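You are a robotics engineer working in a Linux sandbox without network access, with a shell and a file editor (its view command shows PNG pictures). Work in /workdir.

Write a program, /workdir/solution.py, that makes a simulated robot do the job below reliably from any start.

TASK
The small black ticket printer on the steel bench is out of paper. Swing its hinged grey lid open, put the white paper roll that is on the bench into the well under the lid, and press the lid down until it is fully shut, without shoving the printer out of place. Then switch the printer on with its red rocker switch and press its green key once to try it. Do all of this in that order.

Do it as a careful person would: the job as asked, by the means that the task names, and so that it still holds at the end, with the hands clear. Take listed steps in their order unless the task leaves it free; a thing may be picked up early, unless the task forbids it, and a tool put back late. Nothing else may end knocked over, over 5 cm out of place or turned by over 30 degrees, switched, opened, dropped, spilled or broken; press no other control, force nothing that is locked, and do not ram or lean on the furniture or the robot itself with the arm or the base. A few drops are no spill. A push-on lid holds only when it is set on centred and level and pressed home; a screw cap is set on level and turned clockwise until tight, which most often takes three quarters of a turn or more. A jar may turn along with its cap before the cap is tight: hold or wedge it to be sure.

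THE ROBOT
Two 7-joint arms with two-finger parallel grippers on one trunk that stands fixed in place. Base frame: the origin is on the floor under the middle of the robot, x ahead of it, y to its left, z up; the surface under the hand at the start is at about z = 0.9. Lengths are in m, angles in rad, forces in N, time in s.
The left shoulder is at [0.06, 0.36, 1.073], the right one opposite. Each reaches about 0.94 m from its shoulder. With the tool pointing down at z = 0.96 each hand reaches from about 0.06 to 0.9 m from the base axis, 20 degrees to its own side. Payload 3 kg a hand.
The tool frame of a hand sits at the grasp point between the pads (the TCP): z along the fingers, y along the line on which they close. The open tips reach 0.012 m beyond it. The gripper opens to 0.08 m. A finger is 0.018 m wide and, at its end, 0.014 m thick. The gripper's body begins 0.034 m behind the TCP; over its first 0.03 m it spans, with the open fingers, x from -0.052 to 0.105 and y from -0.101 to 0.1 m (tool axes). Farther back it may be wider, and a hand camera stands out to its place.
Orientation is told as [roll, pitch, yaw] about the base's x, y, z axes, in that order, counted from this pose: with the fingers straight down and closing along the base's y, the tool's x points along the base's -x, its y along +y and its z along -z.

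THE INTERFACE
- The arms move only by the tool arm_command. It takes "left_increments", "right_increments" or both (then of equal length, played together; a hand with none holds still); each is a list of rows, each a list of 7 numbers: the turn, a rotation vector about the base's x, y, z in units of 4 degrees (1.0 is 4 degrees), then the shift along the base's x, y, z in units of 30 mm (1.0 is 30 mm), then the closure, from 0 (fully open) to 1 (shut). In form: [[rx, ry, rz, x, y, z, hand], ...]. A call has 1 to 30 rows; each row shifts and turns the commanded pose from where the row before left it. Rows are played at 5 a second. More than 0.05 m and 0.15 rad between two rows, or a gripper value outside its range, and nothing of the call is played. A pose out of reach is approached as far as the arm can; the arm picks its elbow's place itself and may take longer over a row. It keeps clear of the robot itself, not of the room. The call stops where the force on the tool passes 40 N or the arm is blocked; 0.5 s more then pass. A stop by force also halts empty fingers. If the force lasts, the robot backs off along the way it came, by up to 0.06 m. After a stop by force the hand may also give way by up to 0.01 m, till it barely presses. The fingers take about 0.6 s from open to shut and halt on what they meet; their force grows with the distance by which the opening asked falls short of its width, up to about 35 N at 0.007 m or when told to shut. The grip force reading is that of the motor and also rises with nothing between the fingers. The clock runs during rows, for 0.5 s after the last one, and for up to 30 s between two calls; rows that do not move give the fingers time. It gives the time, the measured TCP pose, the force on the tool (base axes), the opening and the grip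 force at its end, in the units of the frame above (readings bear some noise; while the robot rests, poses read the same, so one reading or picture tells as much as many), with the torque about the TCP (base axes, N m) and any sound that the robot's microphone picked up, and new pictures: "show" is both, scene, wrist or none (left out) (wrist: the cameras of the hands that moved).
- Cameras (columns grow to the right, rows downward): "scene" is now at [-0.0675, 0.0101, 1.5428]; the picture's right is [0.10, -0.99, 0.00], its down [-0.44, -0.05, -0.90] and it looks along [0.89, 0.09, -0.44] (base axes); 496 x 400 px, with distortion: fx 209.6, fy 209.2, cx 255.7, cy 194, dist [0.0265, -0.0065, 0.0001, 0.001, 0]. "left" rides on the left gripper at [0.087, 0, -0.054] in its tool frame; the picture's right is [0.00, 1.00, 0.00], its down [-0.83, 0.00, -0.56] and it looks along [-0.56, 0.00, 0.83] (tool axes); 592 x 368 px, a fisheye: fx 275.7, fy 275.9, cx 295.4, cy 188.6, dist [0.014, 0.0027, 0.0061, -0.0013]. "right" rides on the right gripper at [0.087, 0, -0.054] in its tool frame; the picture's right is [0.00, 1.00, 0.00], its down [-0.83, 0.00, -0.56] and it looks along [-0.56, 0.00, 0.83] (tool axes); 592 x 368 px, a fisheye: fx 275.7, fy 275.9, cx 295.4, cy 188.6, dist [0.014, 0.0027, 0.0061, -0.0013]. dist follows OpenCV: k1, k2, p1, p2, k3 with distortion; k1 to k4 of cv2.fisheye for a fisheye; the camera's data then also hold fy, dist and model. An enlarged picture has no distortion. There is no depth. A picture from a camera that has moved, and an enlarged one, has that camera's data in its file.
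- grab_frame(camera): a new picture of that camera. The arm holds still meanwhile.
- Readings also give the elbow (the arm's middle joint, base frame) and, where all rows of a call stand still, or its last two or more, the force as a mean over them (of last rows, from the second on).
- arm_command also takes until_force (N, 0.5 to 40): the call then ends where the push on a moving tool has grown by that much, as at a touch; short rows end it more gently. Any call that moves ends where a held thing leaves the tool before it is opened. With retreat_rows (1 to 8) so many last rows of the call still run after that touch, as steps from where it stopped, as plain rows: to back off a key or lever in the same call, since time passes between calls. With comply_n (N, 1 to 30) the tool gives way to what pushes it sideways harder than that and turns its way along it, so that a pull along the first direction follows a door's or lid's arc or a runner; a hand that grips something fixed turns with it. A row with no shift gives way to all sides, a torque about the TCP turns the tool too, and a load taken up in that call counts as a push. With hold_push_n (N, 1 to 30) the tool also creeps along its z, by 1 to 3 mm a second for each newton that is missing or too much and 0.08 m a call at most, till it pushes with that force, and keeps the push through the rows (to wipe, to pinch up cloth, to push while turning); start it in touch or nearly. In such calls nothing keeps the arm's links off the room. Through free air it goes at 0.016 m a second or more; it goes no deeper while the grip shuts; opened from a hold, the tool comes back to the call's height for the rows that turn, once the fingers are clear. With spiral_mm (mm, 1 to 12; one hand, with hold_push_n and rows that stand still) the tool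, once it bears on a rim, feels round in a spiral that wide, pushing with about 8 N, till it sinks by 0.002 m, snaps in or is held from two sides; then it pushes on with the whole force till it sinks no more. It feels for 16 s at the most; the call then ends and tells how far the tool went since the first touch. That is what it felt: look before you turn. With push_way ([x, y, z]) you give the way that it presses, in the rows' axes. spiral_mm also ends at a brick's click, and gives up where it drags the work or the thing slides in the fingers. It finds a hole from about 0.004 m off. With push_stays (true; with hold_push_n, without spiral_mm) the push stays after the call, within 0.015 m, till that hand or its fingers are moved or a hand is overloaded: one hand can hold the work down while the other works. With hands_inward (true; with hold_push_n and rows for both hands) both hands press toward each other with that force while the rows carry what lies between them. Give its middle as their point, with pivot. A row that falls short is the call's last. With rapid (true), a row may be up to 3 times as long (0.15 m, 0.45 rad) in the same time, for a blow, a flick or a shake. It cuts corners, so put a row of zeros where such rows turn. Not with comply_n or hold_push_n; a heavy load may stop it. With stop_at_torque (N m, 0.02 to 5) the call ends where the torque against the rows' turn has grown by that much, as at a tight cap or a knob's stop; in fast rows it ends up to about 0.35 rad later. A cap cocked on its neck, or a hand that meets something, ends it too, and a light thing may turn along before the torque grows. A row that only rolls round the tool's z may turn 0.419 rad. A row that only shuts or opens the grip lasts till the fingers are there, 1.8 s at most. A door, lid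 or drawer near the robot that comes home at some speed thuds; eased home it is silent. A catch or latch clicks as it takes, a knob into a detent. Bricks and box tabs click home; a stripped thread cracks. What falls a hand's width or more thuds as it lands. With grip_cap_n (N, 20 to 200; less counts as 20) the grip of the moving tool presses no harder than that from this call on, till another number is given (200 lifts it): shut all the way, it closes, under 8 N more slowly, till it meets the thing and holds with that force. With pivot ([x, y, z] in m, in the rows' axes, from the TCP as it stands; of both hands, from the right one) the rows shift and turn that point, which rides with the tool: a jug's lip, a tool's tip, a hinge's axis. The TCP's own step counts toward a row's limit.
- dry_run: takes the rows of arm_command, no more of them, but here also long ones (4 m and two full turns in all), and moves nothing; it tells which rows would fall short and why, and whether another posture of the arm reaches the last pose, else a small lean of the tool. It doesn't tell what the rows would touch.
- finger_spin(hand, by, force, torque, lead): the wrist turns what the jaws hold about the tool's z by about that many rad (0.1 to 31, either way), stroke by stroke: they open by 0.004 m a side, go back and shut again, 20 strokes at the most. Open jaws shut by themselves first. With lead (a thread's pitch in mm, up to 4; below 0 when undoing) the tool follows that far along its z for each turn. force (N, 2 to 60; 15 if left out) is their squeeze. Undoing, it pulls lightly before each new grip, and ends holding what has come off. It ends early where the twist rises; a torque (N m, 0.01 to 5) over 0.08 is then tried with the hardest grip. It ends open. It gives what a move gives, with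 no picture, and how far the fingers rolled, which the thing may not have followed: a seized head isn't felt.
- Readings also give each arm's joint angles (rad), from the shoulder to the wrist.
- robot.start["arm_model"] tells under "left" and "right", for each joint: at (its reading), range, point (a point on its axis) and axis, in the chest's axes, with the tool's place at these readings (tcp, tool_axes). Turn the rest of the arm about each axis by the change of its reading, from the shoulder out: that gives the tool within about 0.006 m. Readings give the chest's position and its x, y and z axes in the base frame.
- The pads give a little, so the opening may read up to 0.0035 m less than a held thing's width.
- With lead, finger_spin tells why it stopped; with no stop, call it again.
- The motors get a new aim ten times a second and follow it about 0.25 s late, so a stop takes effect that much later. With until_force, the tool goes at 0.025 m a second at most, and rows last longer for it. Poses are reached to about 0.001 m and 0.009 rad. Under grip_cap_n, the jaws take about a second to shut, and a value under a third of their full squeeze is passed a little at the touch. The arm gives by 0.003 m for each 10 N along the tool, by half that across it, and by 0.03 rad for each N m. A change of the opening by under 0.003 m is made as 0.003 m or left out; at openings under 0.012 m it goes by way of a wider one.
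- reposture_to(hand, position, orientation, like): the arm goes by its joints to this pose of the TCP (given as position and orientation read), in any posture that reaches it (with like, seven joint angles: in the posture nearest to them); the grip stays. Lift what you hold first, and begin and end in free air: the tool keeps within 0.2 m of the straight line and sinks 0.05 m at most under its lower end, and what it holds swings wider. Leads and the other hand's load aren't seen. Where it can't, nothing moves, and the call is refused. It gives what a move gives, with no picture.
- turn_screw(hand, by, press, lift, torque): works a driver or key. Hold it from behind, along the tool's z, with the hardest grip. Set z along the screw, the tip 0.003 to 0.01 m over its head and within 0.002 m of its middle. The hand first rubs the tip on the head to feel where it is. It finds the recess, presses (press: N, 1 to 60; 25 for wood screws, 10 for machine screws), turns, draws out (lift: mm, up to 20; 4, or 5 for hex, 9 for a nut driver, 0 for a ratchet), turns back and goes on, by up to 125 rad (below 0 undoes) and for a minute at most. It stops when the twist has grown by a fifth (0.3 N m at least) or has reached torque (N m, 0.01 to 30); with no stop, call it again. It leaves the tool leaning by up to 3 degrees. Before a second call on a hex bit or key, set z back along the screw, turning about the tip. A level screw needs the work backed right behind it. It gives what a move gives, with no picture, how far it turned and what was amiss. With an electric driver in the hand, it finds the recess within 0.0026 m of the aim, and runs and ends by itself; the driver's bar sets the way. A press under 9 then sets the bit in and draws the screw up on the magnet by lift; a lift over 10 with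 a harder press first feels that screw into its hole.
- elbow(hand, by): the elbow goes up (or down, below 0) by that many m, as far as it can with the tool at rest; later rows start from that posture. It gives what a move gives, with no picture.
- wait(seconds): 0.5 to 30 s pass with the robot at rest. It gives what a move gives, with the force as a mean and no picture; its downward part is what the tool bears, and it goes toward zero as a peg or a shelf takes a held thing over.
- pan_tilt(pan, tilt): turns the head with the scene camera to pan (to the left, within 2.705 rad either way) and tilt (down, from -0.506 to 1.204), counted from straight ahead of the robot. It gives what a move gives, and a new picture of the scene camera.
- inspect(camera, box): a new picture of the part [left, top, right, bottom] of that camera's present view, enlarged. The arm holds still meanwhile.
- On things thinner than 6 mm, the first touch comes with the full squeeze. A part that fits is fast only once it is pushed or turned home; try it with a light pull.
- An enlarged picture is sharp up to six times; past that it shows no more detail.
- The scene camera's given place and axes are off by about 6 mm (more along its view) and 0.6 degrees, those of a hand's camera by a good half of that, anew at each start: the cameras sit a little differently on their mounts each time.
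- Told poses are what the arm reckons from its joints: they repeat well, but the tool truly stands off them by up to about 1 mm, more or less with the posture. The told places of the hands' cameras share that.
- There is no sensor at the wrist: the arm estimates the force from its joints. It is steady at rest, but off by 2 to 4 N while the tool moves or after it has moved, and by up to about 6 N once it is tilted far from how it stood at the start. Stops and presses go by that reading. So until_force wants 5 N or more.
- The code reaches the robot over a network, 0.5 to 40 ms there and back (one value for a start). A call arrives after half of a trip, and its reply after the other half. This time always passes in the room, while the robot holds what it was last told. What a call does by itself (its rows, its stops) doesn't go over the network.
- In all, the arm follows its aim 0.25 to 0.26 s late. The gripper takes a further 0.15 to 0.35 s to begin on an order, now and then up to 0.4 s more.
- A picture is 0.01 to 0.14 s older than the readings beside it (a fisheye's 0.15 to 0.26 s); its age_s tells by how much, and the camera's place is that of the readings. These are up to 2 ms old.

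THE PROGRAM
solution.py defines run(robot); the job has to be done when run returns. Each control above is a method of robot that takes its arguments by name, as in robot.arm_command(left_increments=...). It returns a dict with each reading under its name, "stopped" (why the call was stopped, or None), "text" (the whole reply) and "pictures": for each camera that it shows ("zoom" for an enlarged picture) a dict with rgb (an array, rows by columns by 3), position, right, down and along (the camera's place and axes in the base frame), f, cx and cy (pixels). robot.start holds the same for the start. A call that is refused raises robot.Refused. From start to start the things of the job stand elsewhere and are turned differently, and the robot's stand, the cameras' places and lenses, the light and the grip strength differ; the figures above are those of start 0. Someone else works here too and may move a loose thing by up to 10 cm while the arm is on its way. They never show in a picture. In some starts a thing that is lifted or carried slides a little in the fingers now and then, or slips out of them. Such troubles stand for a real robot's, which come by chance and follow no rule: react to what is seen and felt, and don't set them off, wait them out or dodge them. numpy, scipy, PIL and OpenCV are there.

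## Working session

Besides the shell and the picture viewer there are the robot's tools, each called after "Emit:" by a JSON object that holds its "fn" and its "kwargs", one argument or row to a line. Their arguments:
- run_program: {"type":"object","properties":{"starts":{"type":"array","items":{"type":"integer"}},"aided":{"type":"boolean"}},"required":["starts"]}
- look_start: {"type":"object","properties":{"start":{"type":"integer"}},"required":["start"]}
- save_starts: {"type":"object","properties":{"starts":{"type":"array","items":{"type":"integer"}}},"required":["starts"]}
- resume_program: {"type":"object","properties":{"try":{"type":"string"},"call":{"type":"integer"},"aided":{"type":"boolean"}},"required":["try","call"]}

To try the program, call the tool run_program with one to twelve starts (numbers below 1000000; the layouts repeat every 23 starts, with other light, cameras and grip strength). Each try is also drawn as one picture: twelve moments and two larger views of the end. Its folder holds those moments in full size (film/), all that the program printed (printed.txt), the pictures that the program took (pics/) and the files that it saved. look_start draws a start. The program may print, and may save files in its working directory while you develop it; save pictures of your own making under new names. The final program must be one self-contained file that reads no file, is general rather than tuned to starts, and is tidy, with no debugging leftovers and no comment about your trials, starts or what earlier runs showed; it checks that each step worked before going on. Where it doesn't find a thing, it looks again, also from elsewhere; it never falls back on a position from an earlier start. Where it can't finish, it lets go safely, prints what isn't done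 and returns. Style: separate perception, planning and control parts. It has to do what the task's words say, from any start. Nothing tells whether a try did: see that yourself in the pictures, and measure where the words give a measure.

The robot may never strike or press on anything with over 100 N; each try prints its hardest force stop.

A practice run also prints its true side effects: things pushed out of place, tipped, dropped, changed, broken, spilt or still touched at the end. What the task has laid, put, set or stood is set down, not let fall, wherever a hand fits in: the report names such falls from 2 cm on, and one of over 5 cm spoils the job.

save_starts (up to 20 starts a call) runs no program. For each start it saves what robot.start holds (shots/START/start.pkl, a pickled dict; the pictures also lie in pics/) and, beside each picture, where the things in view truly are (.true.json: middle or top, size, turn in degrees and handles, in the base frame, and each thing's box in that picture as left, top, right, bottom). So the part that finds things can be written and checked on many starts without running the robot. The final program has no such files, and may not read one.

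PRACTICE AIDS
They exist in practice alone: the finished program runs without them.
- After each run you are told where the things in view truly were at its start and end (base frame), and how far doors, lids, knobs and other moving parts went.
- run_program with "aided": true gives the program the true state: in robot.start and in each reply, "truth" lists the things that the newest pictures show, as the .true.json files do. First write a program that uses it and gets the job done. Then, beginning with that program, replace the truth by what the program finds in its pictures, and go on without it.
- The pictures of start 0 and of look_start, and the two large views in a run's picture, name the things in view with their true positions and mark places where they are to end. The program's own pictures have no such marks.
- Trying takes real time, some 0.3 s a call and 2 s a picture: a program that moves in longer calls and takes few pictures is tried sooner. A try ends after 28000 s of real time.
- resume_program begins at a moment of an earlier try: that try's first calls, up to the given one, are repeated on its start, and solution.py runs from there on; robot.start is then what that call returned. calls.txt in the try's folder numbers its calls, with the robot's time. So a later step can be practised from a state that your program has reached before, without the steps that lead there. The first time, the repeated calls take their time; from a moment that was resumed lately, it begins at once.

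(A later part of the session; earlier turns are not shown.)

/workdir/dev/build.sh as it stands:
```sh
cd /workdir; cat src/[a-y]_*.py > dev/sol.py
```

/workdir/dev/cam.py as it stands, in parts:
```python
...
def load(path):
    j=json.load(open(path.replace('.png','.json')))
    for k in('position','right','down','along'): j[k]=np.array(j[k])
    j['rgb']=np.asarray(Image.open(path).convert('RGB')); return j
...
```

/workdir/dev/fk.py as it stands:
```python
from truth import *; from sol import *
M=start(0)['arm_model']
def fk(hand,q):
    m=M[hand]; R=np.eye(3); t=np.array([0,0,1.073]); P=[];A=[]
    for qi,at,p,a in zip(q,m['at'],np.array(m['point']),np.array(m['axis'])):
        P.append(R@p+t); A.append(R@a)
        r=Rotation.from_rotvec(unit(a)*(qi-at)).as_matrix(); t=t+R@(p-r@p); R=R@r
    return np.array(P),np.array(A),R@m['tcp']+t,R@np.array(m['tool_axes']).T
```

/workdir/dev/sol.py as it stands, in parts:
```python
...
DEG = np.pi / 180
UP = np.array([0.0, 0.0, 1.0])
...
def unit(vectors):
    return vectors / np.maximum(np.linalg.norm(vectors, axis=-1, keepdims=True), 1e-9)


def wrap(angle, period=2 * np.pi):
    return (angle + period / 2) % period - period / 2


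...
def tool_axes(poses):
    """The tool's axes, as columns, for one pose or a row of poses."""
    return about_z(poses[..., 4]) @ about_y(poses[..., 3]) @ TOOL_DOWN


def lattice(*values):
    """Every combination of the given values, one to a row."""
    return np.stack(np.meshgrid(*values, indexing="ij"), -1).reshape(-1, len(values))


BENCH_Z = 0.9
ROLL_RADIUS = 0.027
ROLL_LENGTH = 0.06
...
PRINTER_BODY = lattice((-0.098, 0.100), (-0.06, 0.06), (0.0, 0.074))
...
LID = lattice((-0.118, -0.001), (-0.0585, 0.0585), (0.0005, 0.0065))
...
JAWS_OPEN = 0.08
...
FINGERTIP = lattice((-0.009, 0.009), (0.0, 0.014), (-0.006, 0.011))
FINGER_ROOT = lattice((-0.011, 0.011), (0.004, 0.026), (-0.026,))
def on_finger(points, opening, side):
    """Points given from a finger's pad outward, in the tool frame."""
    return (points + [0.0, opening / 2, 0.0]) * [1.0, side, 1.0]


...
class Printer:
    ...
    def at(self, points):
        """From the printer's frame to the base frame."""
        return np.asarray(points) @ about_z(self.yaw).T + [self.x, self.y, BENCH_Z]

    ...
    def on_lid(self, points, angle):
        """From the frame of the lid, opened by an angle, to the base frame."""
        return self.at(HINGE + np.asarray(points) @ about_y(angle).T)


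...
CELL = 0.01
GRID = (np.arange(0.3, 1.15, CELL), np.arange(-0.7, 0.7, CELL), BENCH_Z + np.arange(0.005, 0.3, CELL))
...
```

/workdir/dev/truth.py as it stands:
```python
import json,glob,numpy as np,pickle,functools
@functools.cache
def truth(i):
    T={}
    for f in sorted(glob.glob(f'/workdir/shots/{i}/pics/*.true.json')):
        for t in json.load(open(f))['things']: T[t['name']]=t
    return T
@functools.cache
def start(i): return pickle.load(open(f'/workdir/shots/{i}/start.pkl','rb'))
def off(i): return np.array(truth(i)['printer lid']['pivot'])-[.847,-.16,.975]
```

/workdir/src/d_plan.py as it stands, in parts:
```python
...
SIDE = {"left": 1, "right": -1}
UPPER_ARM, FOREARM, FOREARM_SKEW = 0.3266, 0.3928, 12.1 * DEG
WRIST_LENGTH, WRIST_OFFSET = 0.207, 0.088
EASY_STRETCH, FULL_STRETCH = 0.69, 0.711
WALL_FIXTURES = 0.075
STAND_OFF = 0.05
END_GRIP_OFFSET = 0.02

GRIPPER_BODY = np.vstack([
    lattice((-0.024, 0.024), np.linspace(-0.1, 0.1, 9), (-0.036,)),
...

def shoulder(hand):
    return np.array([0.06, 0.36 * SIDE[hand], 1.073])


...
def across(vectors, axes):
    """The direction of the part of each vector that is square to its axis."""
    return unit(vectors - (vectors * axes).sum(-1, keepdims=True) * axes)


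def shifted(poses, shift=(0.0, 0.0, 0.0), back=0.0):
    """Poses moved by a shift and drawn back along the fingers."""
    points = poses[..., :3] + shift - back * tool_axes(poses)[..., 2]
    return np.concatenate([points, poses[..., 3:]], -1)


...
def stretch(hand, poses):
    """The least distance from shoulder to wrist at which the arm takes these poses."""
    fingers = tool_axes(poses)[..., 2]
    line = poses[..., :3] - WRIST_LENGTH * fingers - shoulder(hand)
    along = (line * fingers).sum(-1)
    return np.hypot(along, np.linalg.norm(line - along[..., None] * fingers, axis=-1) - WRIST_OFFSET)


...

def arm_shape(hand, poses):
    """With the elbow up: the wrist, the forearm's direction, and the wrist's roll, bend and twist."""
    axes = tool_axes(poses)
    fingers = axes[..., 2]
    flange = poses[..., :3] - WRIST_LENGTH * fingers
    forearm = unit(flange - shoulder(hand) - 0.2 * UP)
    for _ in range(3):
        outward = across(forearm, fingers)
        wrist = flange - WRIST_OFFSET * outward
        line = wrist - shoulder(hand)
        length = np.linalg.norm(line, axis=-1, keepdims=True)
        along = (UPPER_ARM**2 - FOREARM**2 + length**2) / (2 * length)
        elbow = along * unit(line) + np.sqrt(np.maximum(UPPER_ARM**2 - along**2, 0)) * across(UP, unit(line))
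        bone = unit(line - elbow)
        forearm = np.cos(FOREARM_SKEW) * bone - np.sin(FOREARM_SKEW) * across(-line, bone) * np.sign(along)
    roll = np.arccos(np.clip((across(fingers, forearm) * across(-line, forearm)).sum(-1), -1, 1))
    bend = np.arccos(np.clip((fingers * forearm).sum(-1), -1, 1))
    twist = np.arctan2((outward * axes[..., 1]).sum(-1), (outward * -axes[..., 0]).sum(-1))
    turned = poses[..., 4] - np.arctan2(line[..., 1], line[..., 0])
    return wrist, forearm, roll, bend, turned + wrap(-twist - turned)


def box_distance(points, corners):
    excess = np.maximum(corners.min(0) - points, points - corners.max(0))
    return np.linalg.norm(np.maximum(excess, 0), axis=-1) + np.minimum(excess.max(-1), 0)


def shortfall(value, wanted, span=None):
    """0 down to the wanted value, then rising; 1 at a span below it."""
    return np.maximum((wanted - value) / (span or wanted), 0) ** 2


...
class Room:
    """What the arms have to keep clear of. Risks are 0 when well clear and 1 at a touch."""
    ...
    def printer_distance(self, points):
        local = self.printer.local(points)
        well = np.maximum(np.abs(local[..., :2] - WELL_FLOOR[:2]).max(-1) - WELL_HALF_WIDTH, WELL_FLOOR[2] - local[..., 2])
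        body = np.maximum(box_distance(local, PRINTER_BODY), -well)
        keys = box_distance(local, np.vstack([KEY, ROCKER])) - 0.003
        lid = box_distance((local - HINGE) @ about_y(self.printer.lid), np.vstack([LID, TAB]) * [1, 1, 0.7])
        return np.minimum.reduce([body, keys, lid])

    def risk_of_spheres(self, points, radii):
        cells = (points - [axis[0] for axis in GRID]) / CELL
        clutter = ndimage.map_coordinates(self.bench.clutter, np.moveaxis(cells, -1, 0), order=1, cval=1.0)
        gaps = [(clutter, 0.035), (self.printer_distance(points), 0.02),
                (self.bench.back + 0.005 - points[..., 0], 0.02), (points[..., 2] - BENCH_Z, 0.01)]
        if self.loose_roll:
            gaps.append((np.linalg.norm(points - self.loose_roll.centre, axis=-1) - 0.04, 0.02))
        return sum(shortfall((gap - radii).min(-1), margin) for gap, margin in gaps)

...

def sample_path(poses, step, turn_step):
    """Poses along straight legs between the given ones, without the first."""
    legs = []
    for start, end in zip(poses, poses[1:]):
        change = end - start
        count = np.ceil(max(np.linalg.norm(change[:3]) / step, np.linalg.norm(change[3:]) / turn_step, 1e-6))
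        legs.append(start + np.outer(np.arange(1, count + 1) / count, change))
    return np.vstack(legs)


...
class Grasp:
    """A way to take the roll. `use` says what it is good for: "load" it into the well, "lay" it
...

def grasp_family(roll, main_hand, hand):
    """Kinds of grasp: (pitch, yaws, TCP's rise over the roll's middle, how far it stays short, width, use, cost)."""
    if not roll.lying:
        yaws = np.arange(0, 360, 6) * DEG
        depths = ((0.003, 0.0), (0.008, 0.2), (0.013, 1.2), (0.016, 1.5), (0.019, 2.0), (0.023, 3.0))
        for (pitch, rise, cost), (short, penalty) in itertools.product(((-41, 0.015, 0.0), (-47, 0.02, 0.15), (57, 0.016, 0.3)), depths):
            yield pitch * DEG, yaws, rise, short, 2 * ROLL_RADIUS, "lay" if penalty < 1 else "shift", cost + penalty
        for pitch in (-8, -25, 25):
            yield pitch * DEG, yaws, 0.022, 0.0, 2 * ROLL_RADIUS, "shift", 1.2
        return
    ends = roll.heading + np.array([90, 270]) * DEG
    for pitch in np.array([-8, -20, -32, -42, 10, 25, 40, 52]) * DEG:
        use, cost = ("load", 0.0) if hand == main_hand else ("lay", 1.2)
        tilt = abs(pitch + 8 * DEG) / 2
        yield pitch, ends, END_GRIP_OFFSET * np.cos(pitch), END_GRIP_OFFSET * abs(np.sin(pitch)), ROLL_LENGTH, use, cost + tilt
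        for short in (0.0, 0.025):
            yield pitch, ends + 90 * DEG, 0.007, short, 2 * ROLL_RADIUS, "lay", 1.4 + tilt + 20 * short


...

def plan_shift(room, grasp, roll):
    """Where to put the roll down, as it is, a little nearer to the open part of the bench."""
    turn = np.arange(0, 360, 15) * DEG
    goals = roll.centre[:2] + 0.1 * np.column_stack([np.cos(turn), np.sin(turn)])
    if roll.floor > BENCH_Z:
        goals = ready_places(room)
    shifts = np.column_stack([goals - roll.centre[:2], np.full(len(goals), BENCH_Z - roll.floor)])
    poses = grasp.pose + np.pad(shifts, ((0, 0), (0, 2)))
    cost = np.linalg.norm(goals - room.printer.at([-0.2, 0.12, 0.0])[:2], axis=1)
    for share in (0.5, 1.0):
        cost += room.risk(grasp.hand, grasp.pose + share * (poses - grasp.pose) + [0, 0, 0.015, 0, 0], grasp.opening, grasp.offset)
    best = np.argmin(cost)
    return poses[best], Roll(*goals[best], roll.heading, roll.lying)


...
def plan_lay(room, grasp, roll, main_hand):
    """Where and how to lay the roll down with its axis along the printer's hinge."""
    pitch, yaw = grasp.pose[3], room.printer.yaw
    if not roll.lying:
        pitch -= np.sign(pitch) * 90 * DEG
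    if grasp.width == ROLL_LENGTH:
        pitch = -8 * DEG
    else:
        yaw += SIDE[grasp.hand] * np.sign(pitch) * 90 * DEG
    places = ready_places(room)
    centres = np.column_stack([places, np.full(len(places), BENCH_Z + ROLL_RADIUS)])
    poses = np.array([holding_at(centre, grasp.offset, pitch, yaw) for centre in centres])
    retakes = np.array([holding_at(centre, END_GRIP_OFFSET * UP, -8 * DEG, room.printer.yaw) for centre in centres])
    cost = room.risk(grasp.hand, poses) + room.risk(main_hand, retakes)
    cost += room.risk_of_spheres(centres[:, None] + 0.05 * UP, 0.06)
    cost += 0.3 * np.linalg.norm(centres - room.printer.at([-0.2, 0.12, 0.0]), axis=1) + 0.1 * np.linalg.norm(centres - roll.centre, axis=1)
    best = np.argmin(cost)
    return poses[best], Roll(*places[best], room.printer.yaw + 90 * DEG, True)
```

View /workdir/dev/t.png

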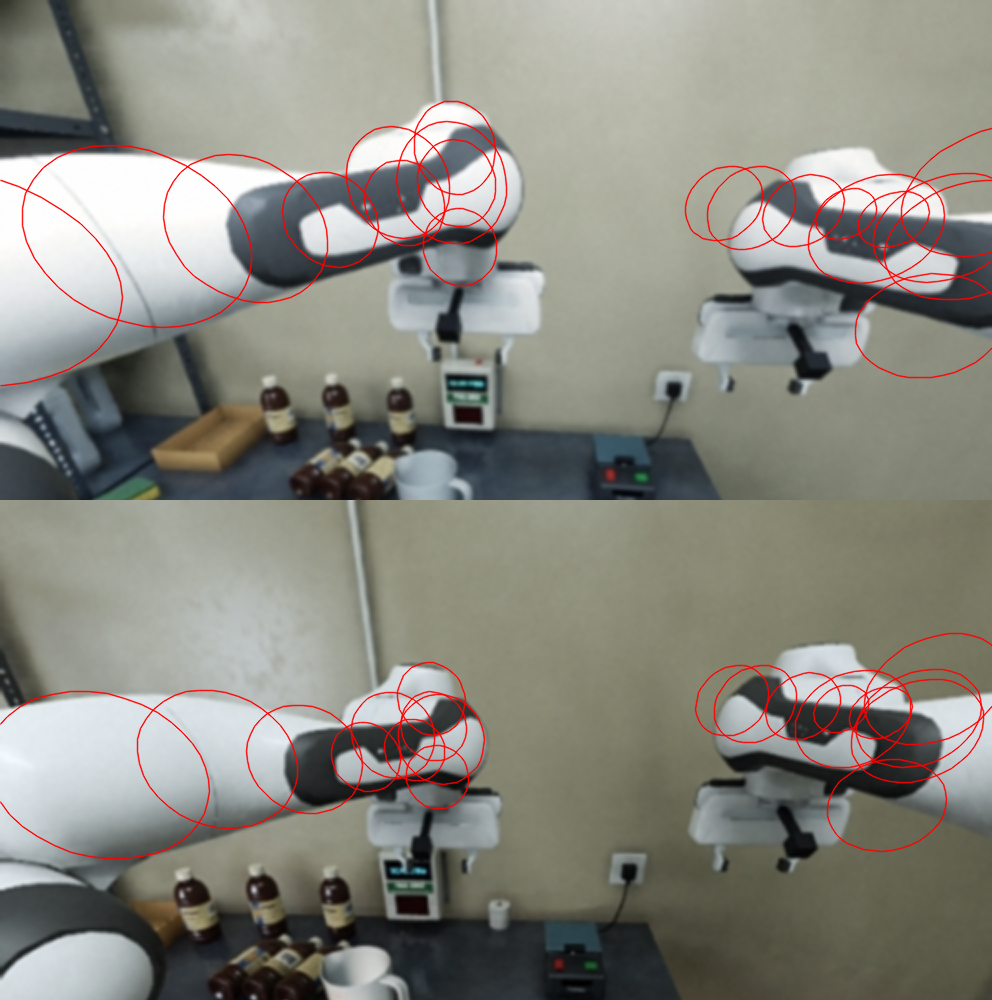

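```bash
cd /workdir; python - <<'EOF'
import re
s=open('src/d_plan.py').read()
a=s.index('GRIPPER_BODY = '); b=s.index('def shoulder')
s=s[:a]+'''PALM = lattice((-0.026, 0.026), (-0.101, 0.101), (-0.095, -0.035))
GRIPPER_BODY = np.vstack([
    lattice((-0.024, 0.024), np.linspace(-0.1, 0.1, 11), (-0.036,)),
    lattice((-0.03, 0.03), np.linspace(-0.1, 0.1, 7), (-0.06, -0.085)),
    lattice((-0.052,), (-0.02, 0.02), (-0.036, -0.07)),
    lattice((0.07, 0.101), (-0.022, 0.022), (-0.047, -0.09)),
])
# Spheres: (z in the tool frame, radius), and (back from the wrist, toward the side plate, radius).
NECK_SPHERES = np.array([[-0.13, 0.05], [-0.19, 0.048], [-0.24, 0.048]])
FOREARM_SPHERES = np.array([[0.0, 0.0, 0.052], [0.0, 0.07, 0.052], [0.07, 0.085, 0.04], [0.13, 0.075, 0.04],
                            [0.18, 0.04, 0.048], [0.23, 0.0, 0.056], [0.3, 0.0, 0.056]])


'''+s[b:]
a=s.index('def arm_shape'); b=s.index('def box_distance')
s=s[:a]+'''def arm_shape(hand, poses):
    """With the elbow up: the middles of the forearm's spheres, and the wrist's roll, bend and twist."""
    axes = tool_axes(poses)
    fingers = axes[..., 2]
    flange = poses[..., :3] - WRIST_LENGTH * fingers
    forearm = unit(flange - shoulder(hand) - 0.2 * UP)
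    for _ in range(3):
        outward = across(forearm, fingers)
        wrist = flange - WRIST_OFFSET * outward
        line = wrist - shoulder(hand)
        length = np.linalg.norm(line, axis=-1, keepdims=True)
        along = (UPPER_ARM**2 - FOREARM**2 + length**2) / (2 * length)
        raised = across(UP, unit(line))
        bone = unit(line - along * unit(line) - np.sqrt(np.maximum(UPPER_ARM**2 - along**2, 1e-6)) * raised)
        inside = across(-raised, bone)
        forearm = np.cos(FOREARM_SKEW) * bone + np.sin(FOREARM_SKEW) * inside
    plate = SIDE[hand] * unit(np.cross(fingers, forearm))
    spheres = wrist[:, None] - FOREARM_SPHERES[:, :1] * forearm[:, None] + FOREARM_SPHERES[:, 1:2] * plate[:, None]
    roll = np.arccos(np.clip((across(fingers, forearm) * across(inside, forearm)).sum(-1), -1, 1))
    bend = np.arccos(np.clip((fingers * forearm).sum(-1), -1, 1))
    twist = np.arctan2((outward * axes[..., 1]).sum(-1), (outward * -axes[..., 0]).sum(-1))
    turned = poses[..., 4] - np.arctan2(line[..., 1], line[..., 0])
    return spheres, roll, bend, turned + wrap(-twist - turned)


'''+s[b:]
a=s.index('    def risk_of_spheres'); b=s.index('def sample_path')
s=s[:a]+'''    def gaps(self, points, radii):
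        """For each row of spheres, the least gap to each obstacle, with the gap that is wanted."""
        cells = (points - [axis[0] for axis in GRID]) / CELL
        clutter = ndimage.map_coordinates(self.bench.clutter, np.moveaxis(cells, -1, 0), order=1, cval=1.0)
        gaps = [(clutter, 0.03), (self.printer_distance(points), 0.016),
                (self.bench.back + 0.005 - points[..., 0], 0.02), (points[..., 2] - BENCH_Z, 0.012)]
        if self.loose_roll:
            gaps.append((np.linalg.norm(points - self.loose_roll.centre, axis=-1) - 0.04, 0.02))
        return [((gap - radii).min(-1), wanted) for gap, wanted in gaps]

    def collision_risk(self, hand, poses, opening=JAWS_OPEN, load=None):
        """`load` is the middle of a held roll, in the tool frame."""
        axes = tool_axes(poses)
        fingers = [on_finger(np.vstack([FINGERTIP, FINGER_ROOT]), opening, side) for side in (-1, 1)]
        held = np.zeros((0, 3)) if load is None else [load]
        tool = np.vstack([GRIPPER_BODY, *fingers, held, np.outer(NECK_SPHERES[:, 0], UP)])
        points = np.hstack([poses[:, None, :3] + tool @ axes.transpose(0, 2, 1), arm_shape(hand, poses)[0]])
        radii = np.concatenate([[ROLL_RADIUS + 0.004] * len(held), NECK_SPHERES[:, 1], FOREARM_SPHERES[:, 2]])
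        gaps = self.gaps(points, np.pad(radii, (points.shape[1] - len(radii), 0)))
        corners = np.vstack([self.printer.at(PRINTER_BODY), self.printer.on_lid(LID, self.printer.lid)])
        poking = box_distance((corners - poses[:, None, :3]) @ axes, PALM).min(-1)
        gaps[1] = np.minimum(gaps[1][0], poking), gaps[1][1]
        fixtures = self.bench.back - points[:, :len(GRIPPER_BODY), 0].max(1)
        return sum(shortfall(*gap) for gap in gaps) + 0.15 * shortfall(fixtures, WALL_FIXTURES, 0.05)

    def risk(self, hand, poses, opening=JAWS_OPEN, load=None):
        return self.collision_risk(hand, poses, opening, load) + awkwardness(hand, poses)


def awkwardness(hand, poses):
    """0 for an easy arm, 1 at about the limit of its reach or of a joint."""
    _, roll, bend, twist = arm_shape(hand, poses)
    reach = stretch(hand, poses)
    return (0.08 * shortfall(-reach, -0.66, 0.05) + shortfall(-reach, -0.703, 0.014) + shortfall(reach, 0.3, 0.05)
            + shortfall(-roll, -100 * DEG, 40 * DEG) + shortfall(bend, 25 * DEG, 20 * DEG) + shortfall(-bend, -160 * DEG, 30 * DEG)
            + shortfall(-np.abs(twist * SIDE[hand] + 45 * DEG), -145 * DEG, 15 * DEG))


'''+s[b:]
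a=s.index('def grasp_family'); b=s.index('def plan_shift')
s=s[:a]+'''def grasp_kinds(roll, main):
    """Kinds of grasp: (cost, use, pitch, yaws, the TCP's rise over the roll's middle, how far it
    stays short of it, width). `main` is true for the hand that loads the printer."""
    if not roll.lying:
        yaws, width = np.arange(0, 360, 5) * DEG, 2 * ROLL_RADIUS
        for (pitch, rise, cost), short in itertools.product(((-41, 0.015, 0.0), (-41, 0.022, 0.3), (-47, 0.022, 0.3), (57, 0.018, 0.4)), (0.003, 0.008)):
            yield cost + 30 * short, "lay", pitch * DEG, yaws, rise, short, width
        for pitch, rise, short in itertools.product((-8, -18, -26, -33, -40, -47, 20, 35, 48, 58), (0.024, 0.03), (0.0, 0.008, 0.014, 0.018, 0.022, 0.026)):
            overhang = max(short - 0.012 * abs(np.sin(pitch * DEG)) - 0.004, 0.0)
            yield 0.9 + 15 * (rise - 0.024) + 5 * short + (overhang / 0.013) ** 2, "shift", pitch * DEG, yaws, rise, short, width
        return
    ends = roll.heading + np.array([90, 270]) * DEG
    for pitch in np.array([-8, -20, -32, -42, 10, 25, 40, 52]) * DEG:
        use, cost = ("load", 0.0) if main else ("lay", 1.2)
        tilt = abs(pitch + 8 * DEG) / 2
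        yield cost + tilt, use, pitch, ends, END_GRIP_OFFSET * np.cos(pitch), END_GRIP_OFFSET * abs(np.sin(pitch)), ROLL_LENGTH
        for short in (0.0, 0.025):
            yield 1.4 + tilt + 20 * short, "lay", pitch, ends + 90 * DEG, 0.007, short, 2 * ROLL_RADIUS


def plan_grasps(room, roll, main_hand, count=6):
    """The best grasps of the roll as (cost, grasp), best first."""
    kinds = [(*kind, hand) for hand in SIDE for kind in grasp_kinds(roll, hand == main_hand)]
    found = []
    for cost, use, pitch, yaws, rise, short, width, hand in sorted(kinds, key=lambda kind: kind[0]):
        if len(found) == count and cost > found[-1][0]:
            break
        yaws = wrap(yaws + SIDE[hand] * 60 * DEG) - SIDE[hand] * 60 * DEG
        ahead = -np.sign(pitch) * np.column_stack([np.cos(yaws), np.sin(yaws), 0 * yaws])
        poses = np.column_stack([roll.centre + rise * UP - short * ahead, np.full(len(yaws), pitch), yaws])
        poses = poses[stretch(hand, poses) <= FULL_STRETCH]
        if not len(poses):
            continue
        options = []
        for opening, narrow in ((JAWS_OPEN, 0.0), (width + 0.012, 0.15)):
            risk = room.risk(hand, poses, opening) + 0.5 * room.risk(hand, shifted(poses, back=STAND_OFF), opening)
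            costs = cost + narrow + 3 * risk + 0.1 * np.abs(poses[:, 4]) + 0.1 * (hand != main_hand)
            pose = poses[np.argmin(costs)]
            options.append((costs.min(), Grasp(hand, pose, (roll.centre - pose[:3]) @ tool_axes(pose), width, opening, use)))
        found = sorted(found + [min(options, key=lambda pair: pair[0])], key=lambda pair: pair[0])[:count]
    return found


'''+s[b:]
s=s.replace("cost += room.risk_of_spheres(centres[:, None] + 0.05 * UP, 0.06)","cost += sum(shortfall(*gap) for gap in room.gaps(centres[:, None] + 0.05 * UP, 0.06))")
s=s.replace("0.69, 0.711","0.69, 0.713")
open('src/d_plan.py','w').write(s)
EOF
bash dev/build.sh; cat > dev/t_break.py <<'EOF'
import sys,time,pickle; sys.path.insert(0,'/workdir/dev')
from truth import *; from sol import *
np.set_printoptions(suppress=True,linewidth=220,precision=3)
W=pickle.load(open('/workdir/dev/worlds.pkl','rb'))
def P(p): return '(%.3f %.3f %.3f|%.0f %.0f)'%(*p[:3],p[3]/DEG,p[4]/DEG)
def breakdown(room,hand,pose,opening=JAWS_OPEN):
    poses=pose[None]; axes=tool_axes(poses)
    fingers=np.vstack([on_finger(np.vstack([FINGERTIP,FINGER_ROOT]),opening,s) for s in(-1,1)])
    sp,roll,bend,twist=arm_shape(hand,poses)
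    T=lambda t:poses[0,:3]+t@axes[0].T
    groups={'body':(T(GRIPPER_BODY),0),'fing':(T(fingers),0),'neck':(T(np.outer(NECK_SPHERES[:,0],UP)),NECK_SPHERES[:,1]),'arm':(sp[0],FOREARM_SPHERES[:,2])}
    out=[]
    for n,(p,r) in groups.items():
        out.append(n+' '+','.join('%s%.0f'%(k,x*1e3) for k,(x,_) in zip('cpwb',room.gaps(p,r)) if x<.03))
    return ' | '.join(out)+' | wz %.3f s %.3f roll %.0f bend %.0f tw %.0f risk %.2f+%.2f'%(sp[0,0,2],stretch(hand,pose),roll[0]/DEG,bend[0]/DEG,twist[0]/DEG,room.collision_risk(hand,poses,opening)[0],awkwardness(hand,poses)[0])
if __name__=='__main__':
  for i in map(int,sys.argv[2:]):
    p,r,b=W[i]; room=Room(b,p); t=time.time(); G=plan_grasps(room,r,'right',6); print('==',i,'roll %.3f %.3f back %.3f'%(r.x,r.y,b.back),round(time.time()-t,1))
    for c,g in G[:int(sys.argv[1])]:
        print('%.2f'%c,g.hand[0],g.use,P(g.pose),'short %.0f'%(1e3*np.linalg.norm((g.pose[:3]-r.centre)[:2])),g.opening,breakdown(room,g.hand,g.pose,g.opening))
EOF
cd dev; python t_break.py 4 1 8 11 6 15 22 7 19 12 3
```

```text
== 1 roll 0.853 0.031 back 0.980 0.1
0.33 l lay (0.851 0.033 0.945|-41 -45) short 3 0.08 body p16,b14 | fing  | neck  | arm  | wz 1.065 s 0.662 roll 40 bend 24 tw -52 risk 0.01+0.01
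0.48 l lay (0.848 0.037 0.945|-41 -50) short 8 0.08 body p27,b14 | fing  | neck  | arm  | wz 1.072 s 0.661 roll 43 bend 27 tw -60 risk 0.02+0.00
0.62 l lay (0.851 0.033 0.952|-41 -45) short 3 0.08 body p17,b21 | fing  | neck  | arm  | wz 1.072 s 0.662 roll 39 bend 24 tw -51 risk 0.01+0.00
0.70 l lay (0.851 0.033 0.952|-47 -50) short 3 0.08 body p27,b10 | fing  | neck  | arm  | wz 1.069 s 0.657 roll 57 bend 24 tw -68 risk 0.04+0.00
== 8 roll 0.843 -0.047 back 0.980 0.2
0.59 l lay (0.842 -0.044 0.945|-41 -65) short 3 0.08 body p19,b14 | fing p19 | neck  | arm  | wz 1.077 s 0.700 roll 41 bend 41 tw -65 risk 0.04+0.05
0.59 l lay (0.839 -0.040 0.945|-41 -60) short 8 0.08 body p15,b14 | fing p20 | neck  | arm  | wz 1.074 s 0.690 roll 40 bend 35 tw -62 risk 0.02+0.03
0.80 l lay (0.842 -0.044 0.952|-47 -60) short 3 0.08 body p16,b10 | fing p15 | neck  | arm  | wz 1.071 s 0.685 roll 51 bend 32 tw -69 risk 0.05+0.02
0.89 l lay (0.839 -0.040 0.952|-41 -60) short 8 0.08 body p16,b21 | fing p20 | neck  | arm  | wz 1.080 s 0.690 roll 40 bend 36 tw -61 risk 0.02+0.03
== 11 roll 0.853 0.008 back 0.980 0.1
0.54 l lay (0.852 0.011 0.945|-41 -60) short 3 0.08 body p19,b14 | fing p24 | neck  | arm  | wz 1.079 s 0.684 roll 43 bend 37 tw -67 risk 0.06+0.02
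0.55 l lay (0.849 0.015 0.945|-41 -55) short 8 0.08 body p15,b14 | fing p24 | neck  | arm  | wz 1.075 s 0.674 roll 43 bend 32 tw -63 risk 0.03+0.01
0.76 l lay (0.852 0.011 0.952|-47 -55) short 3 0.08 body p16,b10 | fing p20 | neck  | arm  | wz 1.072 s 0.669 roll 55 bend 29 tw -71 risk 0.05+0.00
0.84 l lay (0.852 0.011 0.952|-41 -60) short 3 0.08 body p20,b21 | fing p24 | neck  | arm  | wz 1.085 s 0.684 roll 43 bend 37 tw -66 risk 0.06+0.02
== 6 roll 0.880 0.065 back 0.980 0.3
0.30 l lay (0.877 0.065 0.945|-41 -0) short 3 0.08 body p15,b14 | fing  | neck  | arm  | wz 1.061 s 0.673 roll 35 bend 23 tw 46 risk 0.01+0.01
0.47 l lay (0.872 0.065 0.945|-41 -0) short 8 0.08 body p15,b14 | fing  | neck  | arm  | wz 1.061 s 0.668 roll 36 bend 23 tw 46 risk 0.01+0.02
0.58 l lay (0.877 0.065 0.952|-41 -0) short 3 0.08 body p15,b21 | fing  | neck  | arm  | wz 1.067 s 0.672 roll 34 bend 24 tw 45 risk 0.01+0.01
0.74 l lay (0.872 0.065 0.952|-41 -0) short 8 0.08 body p15,b21 | fing  | neck  | arm  | wz 1.068 s 0.668 roll 35 bend 23 tw 46 risk 0.01+0.01
== 15 roll 0.917 0.040 back 0.980 0.3
1.32 l lay (0.910 0.043 0.945|-41 -25) short 8 0.08 body p18,b14 | fing  | neck  | arm  | wz 1.044 s 0.706 roll 7 bend 25 tw -10 risk 0.16+0.11
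1.47 l lay (0.910 0.043 0.952|-41 -25) short 8 0.08 body p19,b21 | fing  | neck  | arm  | wz 1.051 s 0.706 roll 7 bend 25 tw -10 risk 0.12+0.10
1.64 l shift (0.905 0.046 0.954|-40 -25) short 14 0.08 body p17,b25 | fing  | neck  | arm  | wz 1.057 s 0.701 roll 7 bend 25 tw -10 risk 0.08+0.05
1.72 l shift (0.905 0.046 0.960|-40 -25) short 14 0.08 body p21 | fing  | neck  | arm  | wz 1.063 s 0.701 roll 7 bend 26 tw -10 risk 0.08+0.05
== 22 roll 0.928 0.079 back 0.980 0.2
0.81 l lay (0.920 0.080 0.945|-41 -5) short 8 0.08 body b14 | fing  | neck  | arm  | wz 1.050 s 0.705 roll 20 bend 27 tw 27 risk 0.06+0.08
1.09 l lay (0.920 0.078 0.952|-47 5) short 8 0.08 body p25,b10 | fing  | neck  | arm c25 | wz 1.054 s 0.702 roll 41 bend 27 tw 52 risk 0.09+0.06
1.09 l lay (0.920 0.080 0.952|-41 -5) short 8 0.08 body b21 | fing  | neck  | arm  | wz 1.057 s 0.705 roll 19 bend 27 tw 27 risk 0.06+0.08
1.17 l lay (0.925 0.080 0.945|-41 -15) short 3 0.08 body b14 | fing  | neck  | arm  | wz 1.044 s 0.707 roll 5 bend 25 tw 6 risk 0.10+0.17
== 7 roll 0.950 0.062 back 0.980 0.1
2.90 l shift (0.928 0.064 0.960|-47 -5) short 22 0.08 body p23,b18 | fing  | neck  | arm  | wz 1.047 s 0.709 roll 26 bend 23 tw 33 risk 0.07+0.26
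2.94 l shift (0.924 0.064 0.954|-47 -5) short 26 0.08 body p22,b12 | fing  | neck  | arm c29 | wz 1.042 s 0.705 roll 28 bend 22 tw 35 risk 0.05+0.12
2.95 l shift (0.928 0.064 0.954|-47 -5) short 22 0.08 body p23,b12 | fing  | neck  | arm c26 | wz 1.041 s 0.709 roll 27 bend 23 tw 33 risk 0.09+0.28
2.97 l shift (0.924 0.064 0.960|-47 -5) short 26 0.08 body p22,b18 | fing  | neck  | arm  | wz 1.048 s 0.705 roll 28 bend 22 tw 34 risk 0.05+0.11
== 19 roll 0.972 0.124 back 1.040 0.1
5.07 l shift (0.950 0.137 0.960|-47 -30) short 26 0.08 body b18 | fing  | neck  | arm c15 | wz 1.050 s 0.710 roll 29 bend 25 tw -37 risk 0.30+0.35
5.51 l shift (0.953 0.133 0.960|-47 -25) short 22 0.08 body b18 | fing  | neck  | arm c15 | wz 1.043 s 0.712 roll 20 bend 23 tw -26 risk 0.29+0.49
5.55 l shift (0.950 0.137 0.954|-47 -30) short 26 0.08 body b12 | fing  | neck  | arm c13 | wz 1.044 s 0.711 roll 29 bend 25 tw -37 risk 0.37+0.37
6.11 l shift (0.953 0.133 0.954|-47 -25) short 22 0.08 body b12 | fing  | neck  | arm c12 | wz 1.037 s 0.712 roll 21 bend 23 tw -26 risk 0.38+0.52
== 12 roll 0.829 0.212 back 0.980 0.1
0.27 l lay (0.827 0.210 0.945|-41 45) short 3 0.08 body b14 | fing  | neck  | arm  | wz 1.105 s 0.630 roll 52 bend 47 tw 94 risk 0.00+0.00
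0.42 l lay (0.824 0.206 0.945|-41 45) short 8 0.08 body b14 | fing  | neck  | arm  | wz 1.106 s 0.628 roll 52 bend 47 tw 94 risk 0.00+0.00
0.57 l lay (0.827 0.210 0.952|-41 45) short 3 0.08 body b21 | fing  | neck  | arm  | wz 1.112 s 0.631 roll 52 bend 47 tw 93 risk 0.00+0.00
0.72 l lay (0.824 0.206 0.952|-41 45) short 8 0.08 body b21 | fing  | neck  | arm  | wz 1.112 s 0.628 roll 52 bend 48 tw 94 risk 0.00+0.00
== 3 roll 0.762 0.013 back 0.970 0.1
0.11 r lay (0.759 0.013 0.945|-41 -10) short 3 0.08 body p16,b14 | fing  | neck  | arm  | wz 1.091 s 0.613 roll 55 bend 31 tw -80 risk 0.00+0.00
0.26 r lay (0.754 0.014 0.945|-41 -10) short 8 0.08 body p17,b14 | fing  | neck  | arm  | wz 1.092 s 0.610 roll 56 bend 31 tw -80 risk 0.00+0.00
0.29 l lay (0.761 0.016 0.945|-41 -60) short 3 0.08 body b14 | fing  | neck  | arm  | wz 1.088 s 0.597 roll 58 bend 26 tw -77 risk 0.00+0.00
0.41 r lay (0.759 0.013 0.952|-41 -10) short 3 0.08 body p17,b21 | fing  | neck  | arm  | wz 1.097 s 0.613 roll 54 bend 31 tw -79 risk 0.00+0.00
```

```bash
cd /workdir/dev; cat > t_fk.py <<'EOF'
from fk import *
np.set_printoptions(suppress=True,linewidth=200,precision=3)
def ik(hand,pose,q0):
    lo,hi=np.array(M[hand]['range']).T
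    def f(q):
        P,A,t,ax=fk(hand,q); n=unit(np.cross(P[5]-P[0],UP))
        return np.r_[(t-pose[:3])*10,Rotation.from_matrix(ax@tool_axes(pose).T).as_rotvec(),(P[3]-P[0])@n]
    r=optimize.least_squares(f,q0,bounds=(lo,hi)); return r.x,r.cost
if __name__=='__main__':
  for hand,p in (('left',(.851,.033,.945,-41,-45)),('left',(.877,.065,.945,-41,0)),('left',(.928,.064,.96,-47,-5)),('right',(.538,.011,.945,-41,0)),('right',(.52,-.05,.93,49,-90)),('right',(.759,.013,.945,-41,-10)),('left',(.52,0,.93,49,90))):
    pose=np.array([*p[:3],p[3]*DEG,p[4]*DEG]); q,c=ik(hand,pose,M[hand]['at']); P,A,_,_=fk(hand,q)
    sp,ro,be,tw=arm_shape(hand,pose[None]); f=unit(sp[0,0]-sp[0,-1])
    print(hand,p,'%.0e'%c,q,'\n   ',P[5],sp[0,0],-SIDE[hand]*A[4],f,(ro/DEG).round(),(be/DEG).round(),(tw/DEG).round())
EOF
python t_fk.py
```

```text
left (0.851, 0.033, 0.945, -41, -45) 3e-20 [ 0.39   0.902 -0.     1.236  0.682  0.412 -0.944] 
    [0.677 0.106 1.067] [0.677 0.109 1.065] [ 0.78  -0.321 -0.537] [ 0.778 -0.316 -0.543] [40.] [23.] [-52.]
left (0.877, 0.065, 0.945, -41, 0) 9e-23 [ 0.347  0.95  -0.     1.162 -0.598  0.408  0.825] 
    [0.696 0.13  1.062] [0.695 0.128 1.061] [ 0.805 -0.292 -0.516] [ 0.802 -0.294 -0.52 ] [35.] [23.] [46.]
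left (0.928, 0.064, 0.96, -47, -5) 2e-25 [ 0.33   1.178 -0.     0.784 -0.454  0.412  0.588] 
    [0.732 0.13  1.048] [0.731 0.129 1.047] [ 0.875 -0.299 -0.381] [ 0.874 -0.3   -0.383] [26.] [24.] [33.]
right (0.538, 0.011, 0.945, -41, 0) 2e-24 [ 0.67   0.233  0.     2.214 -1.36   0.43   1.879] 
    [ 0.422 -0.073  1.119] [ 0.413 -0.076  1.111] [ 0.501  0.397 -0.769] [ 0.48   0.386 -0.788] [81.] [25.] [-99.]
right (0.52, -0.05, 0.93, 49, -90) 3e-25 [0.452 0.191 0.    2.314 1.389 0.762 0.886] 
    [ 0.452 -0.17   1.108] [ 0.449 -0.172  1.105] [ 0.535  0.26  -0.804] [ 0.528  0.255 -0.81 ] [80.] [44.] [-54.]
right (0.759, 0.013, 0.945, -41, -10) 7e-21 [ 0.523  0.711  0.     1.505 -0.951  0.544  1.44 ] 
    [ 0.602 -0.048  1.094] [ 0.599 -0.047  1.091] [ 0.692  0.399 -0.601] [ 0.686  0.399 -0.609] [55.] [31.] [-80.]
left (0.52, 0, 0.93, 49, 90) 8e-29 [ 0.549  0.246 -0.     2.239  1.435  0.707  0.929] 
    [0.449 0.122 1.106] [0.446 0.124 1.102] [ 0.52  -0.318 -0.792] [ 0.513 -0.313 -0.799] [83.] [40.] [57.]
```

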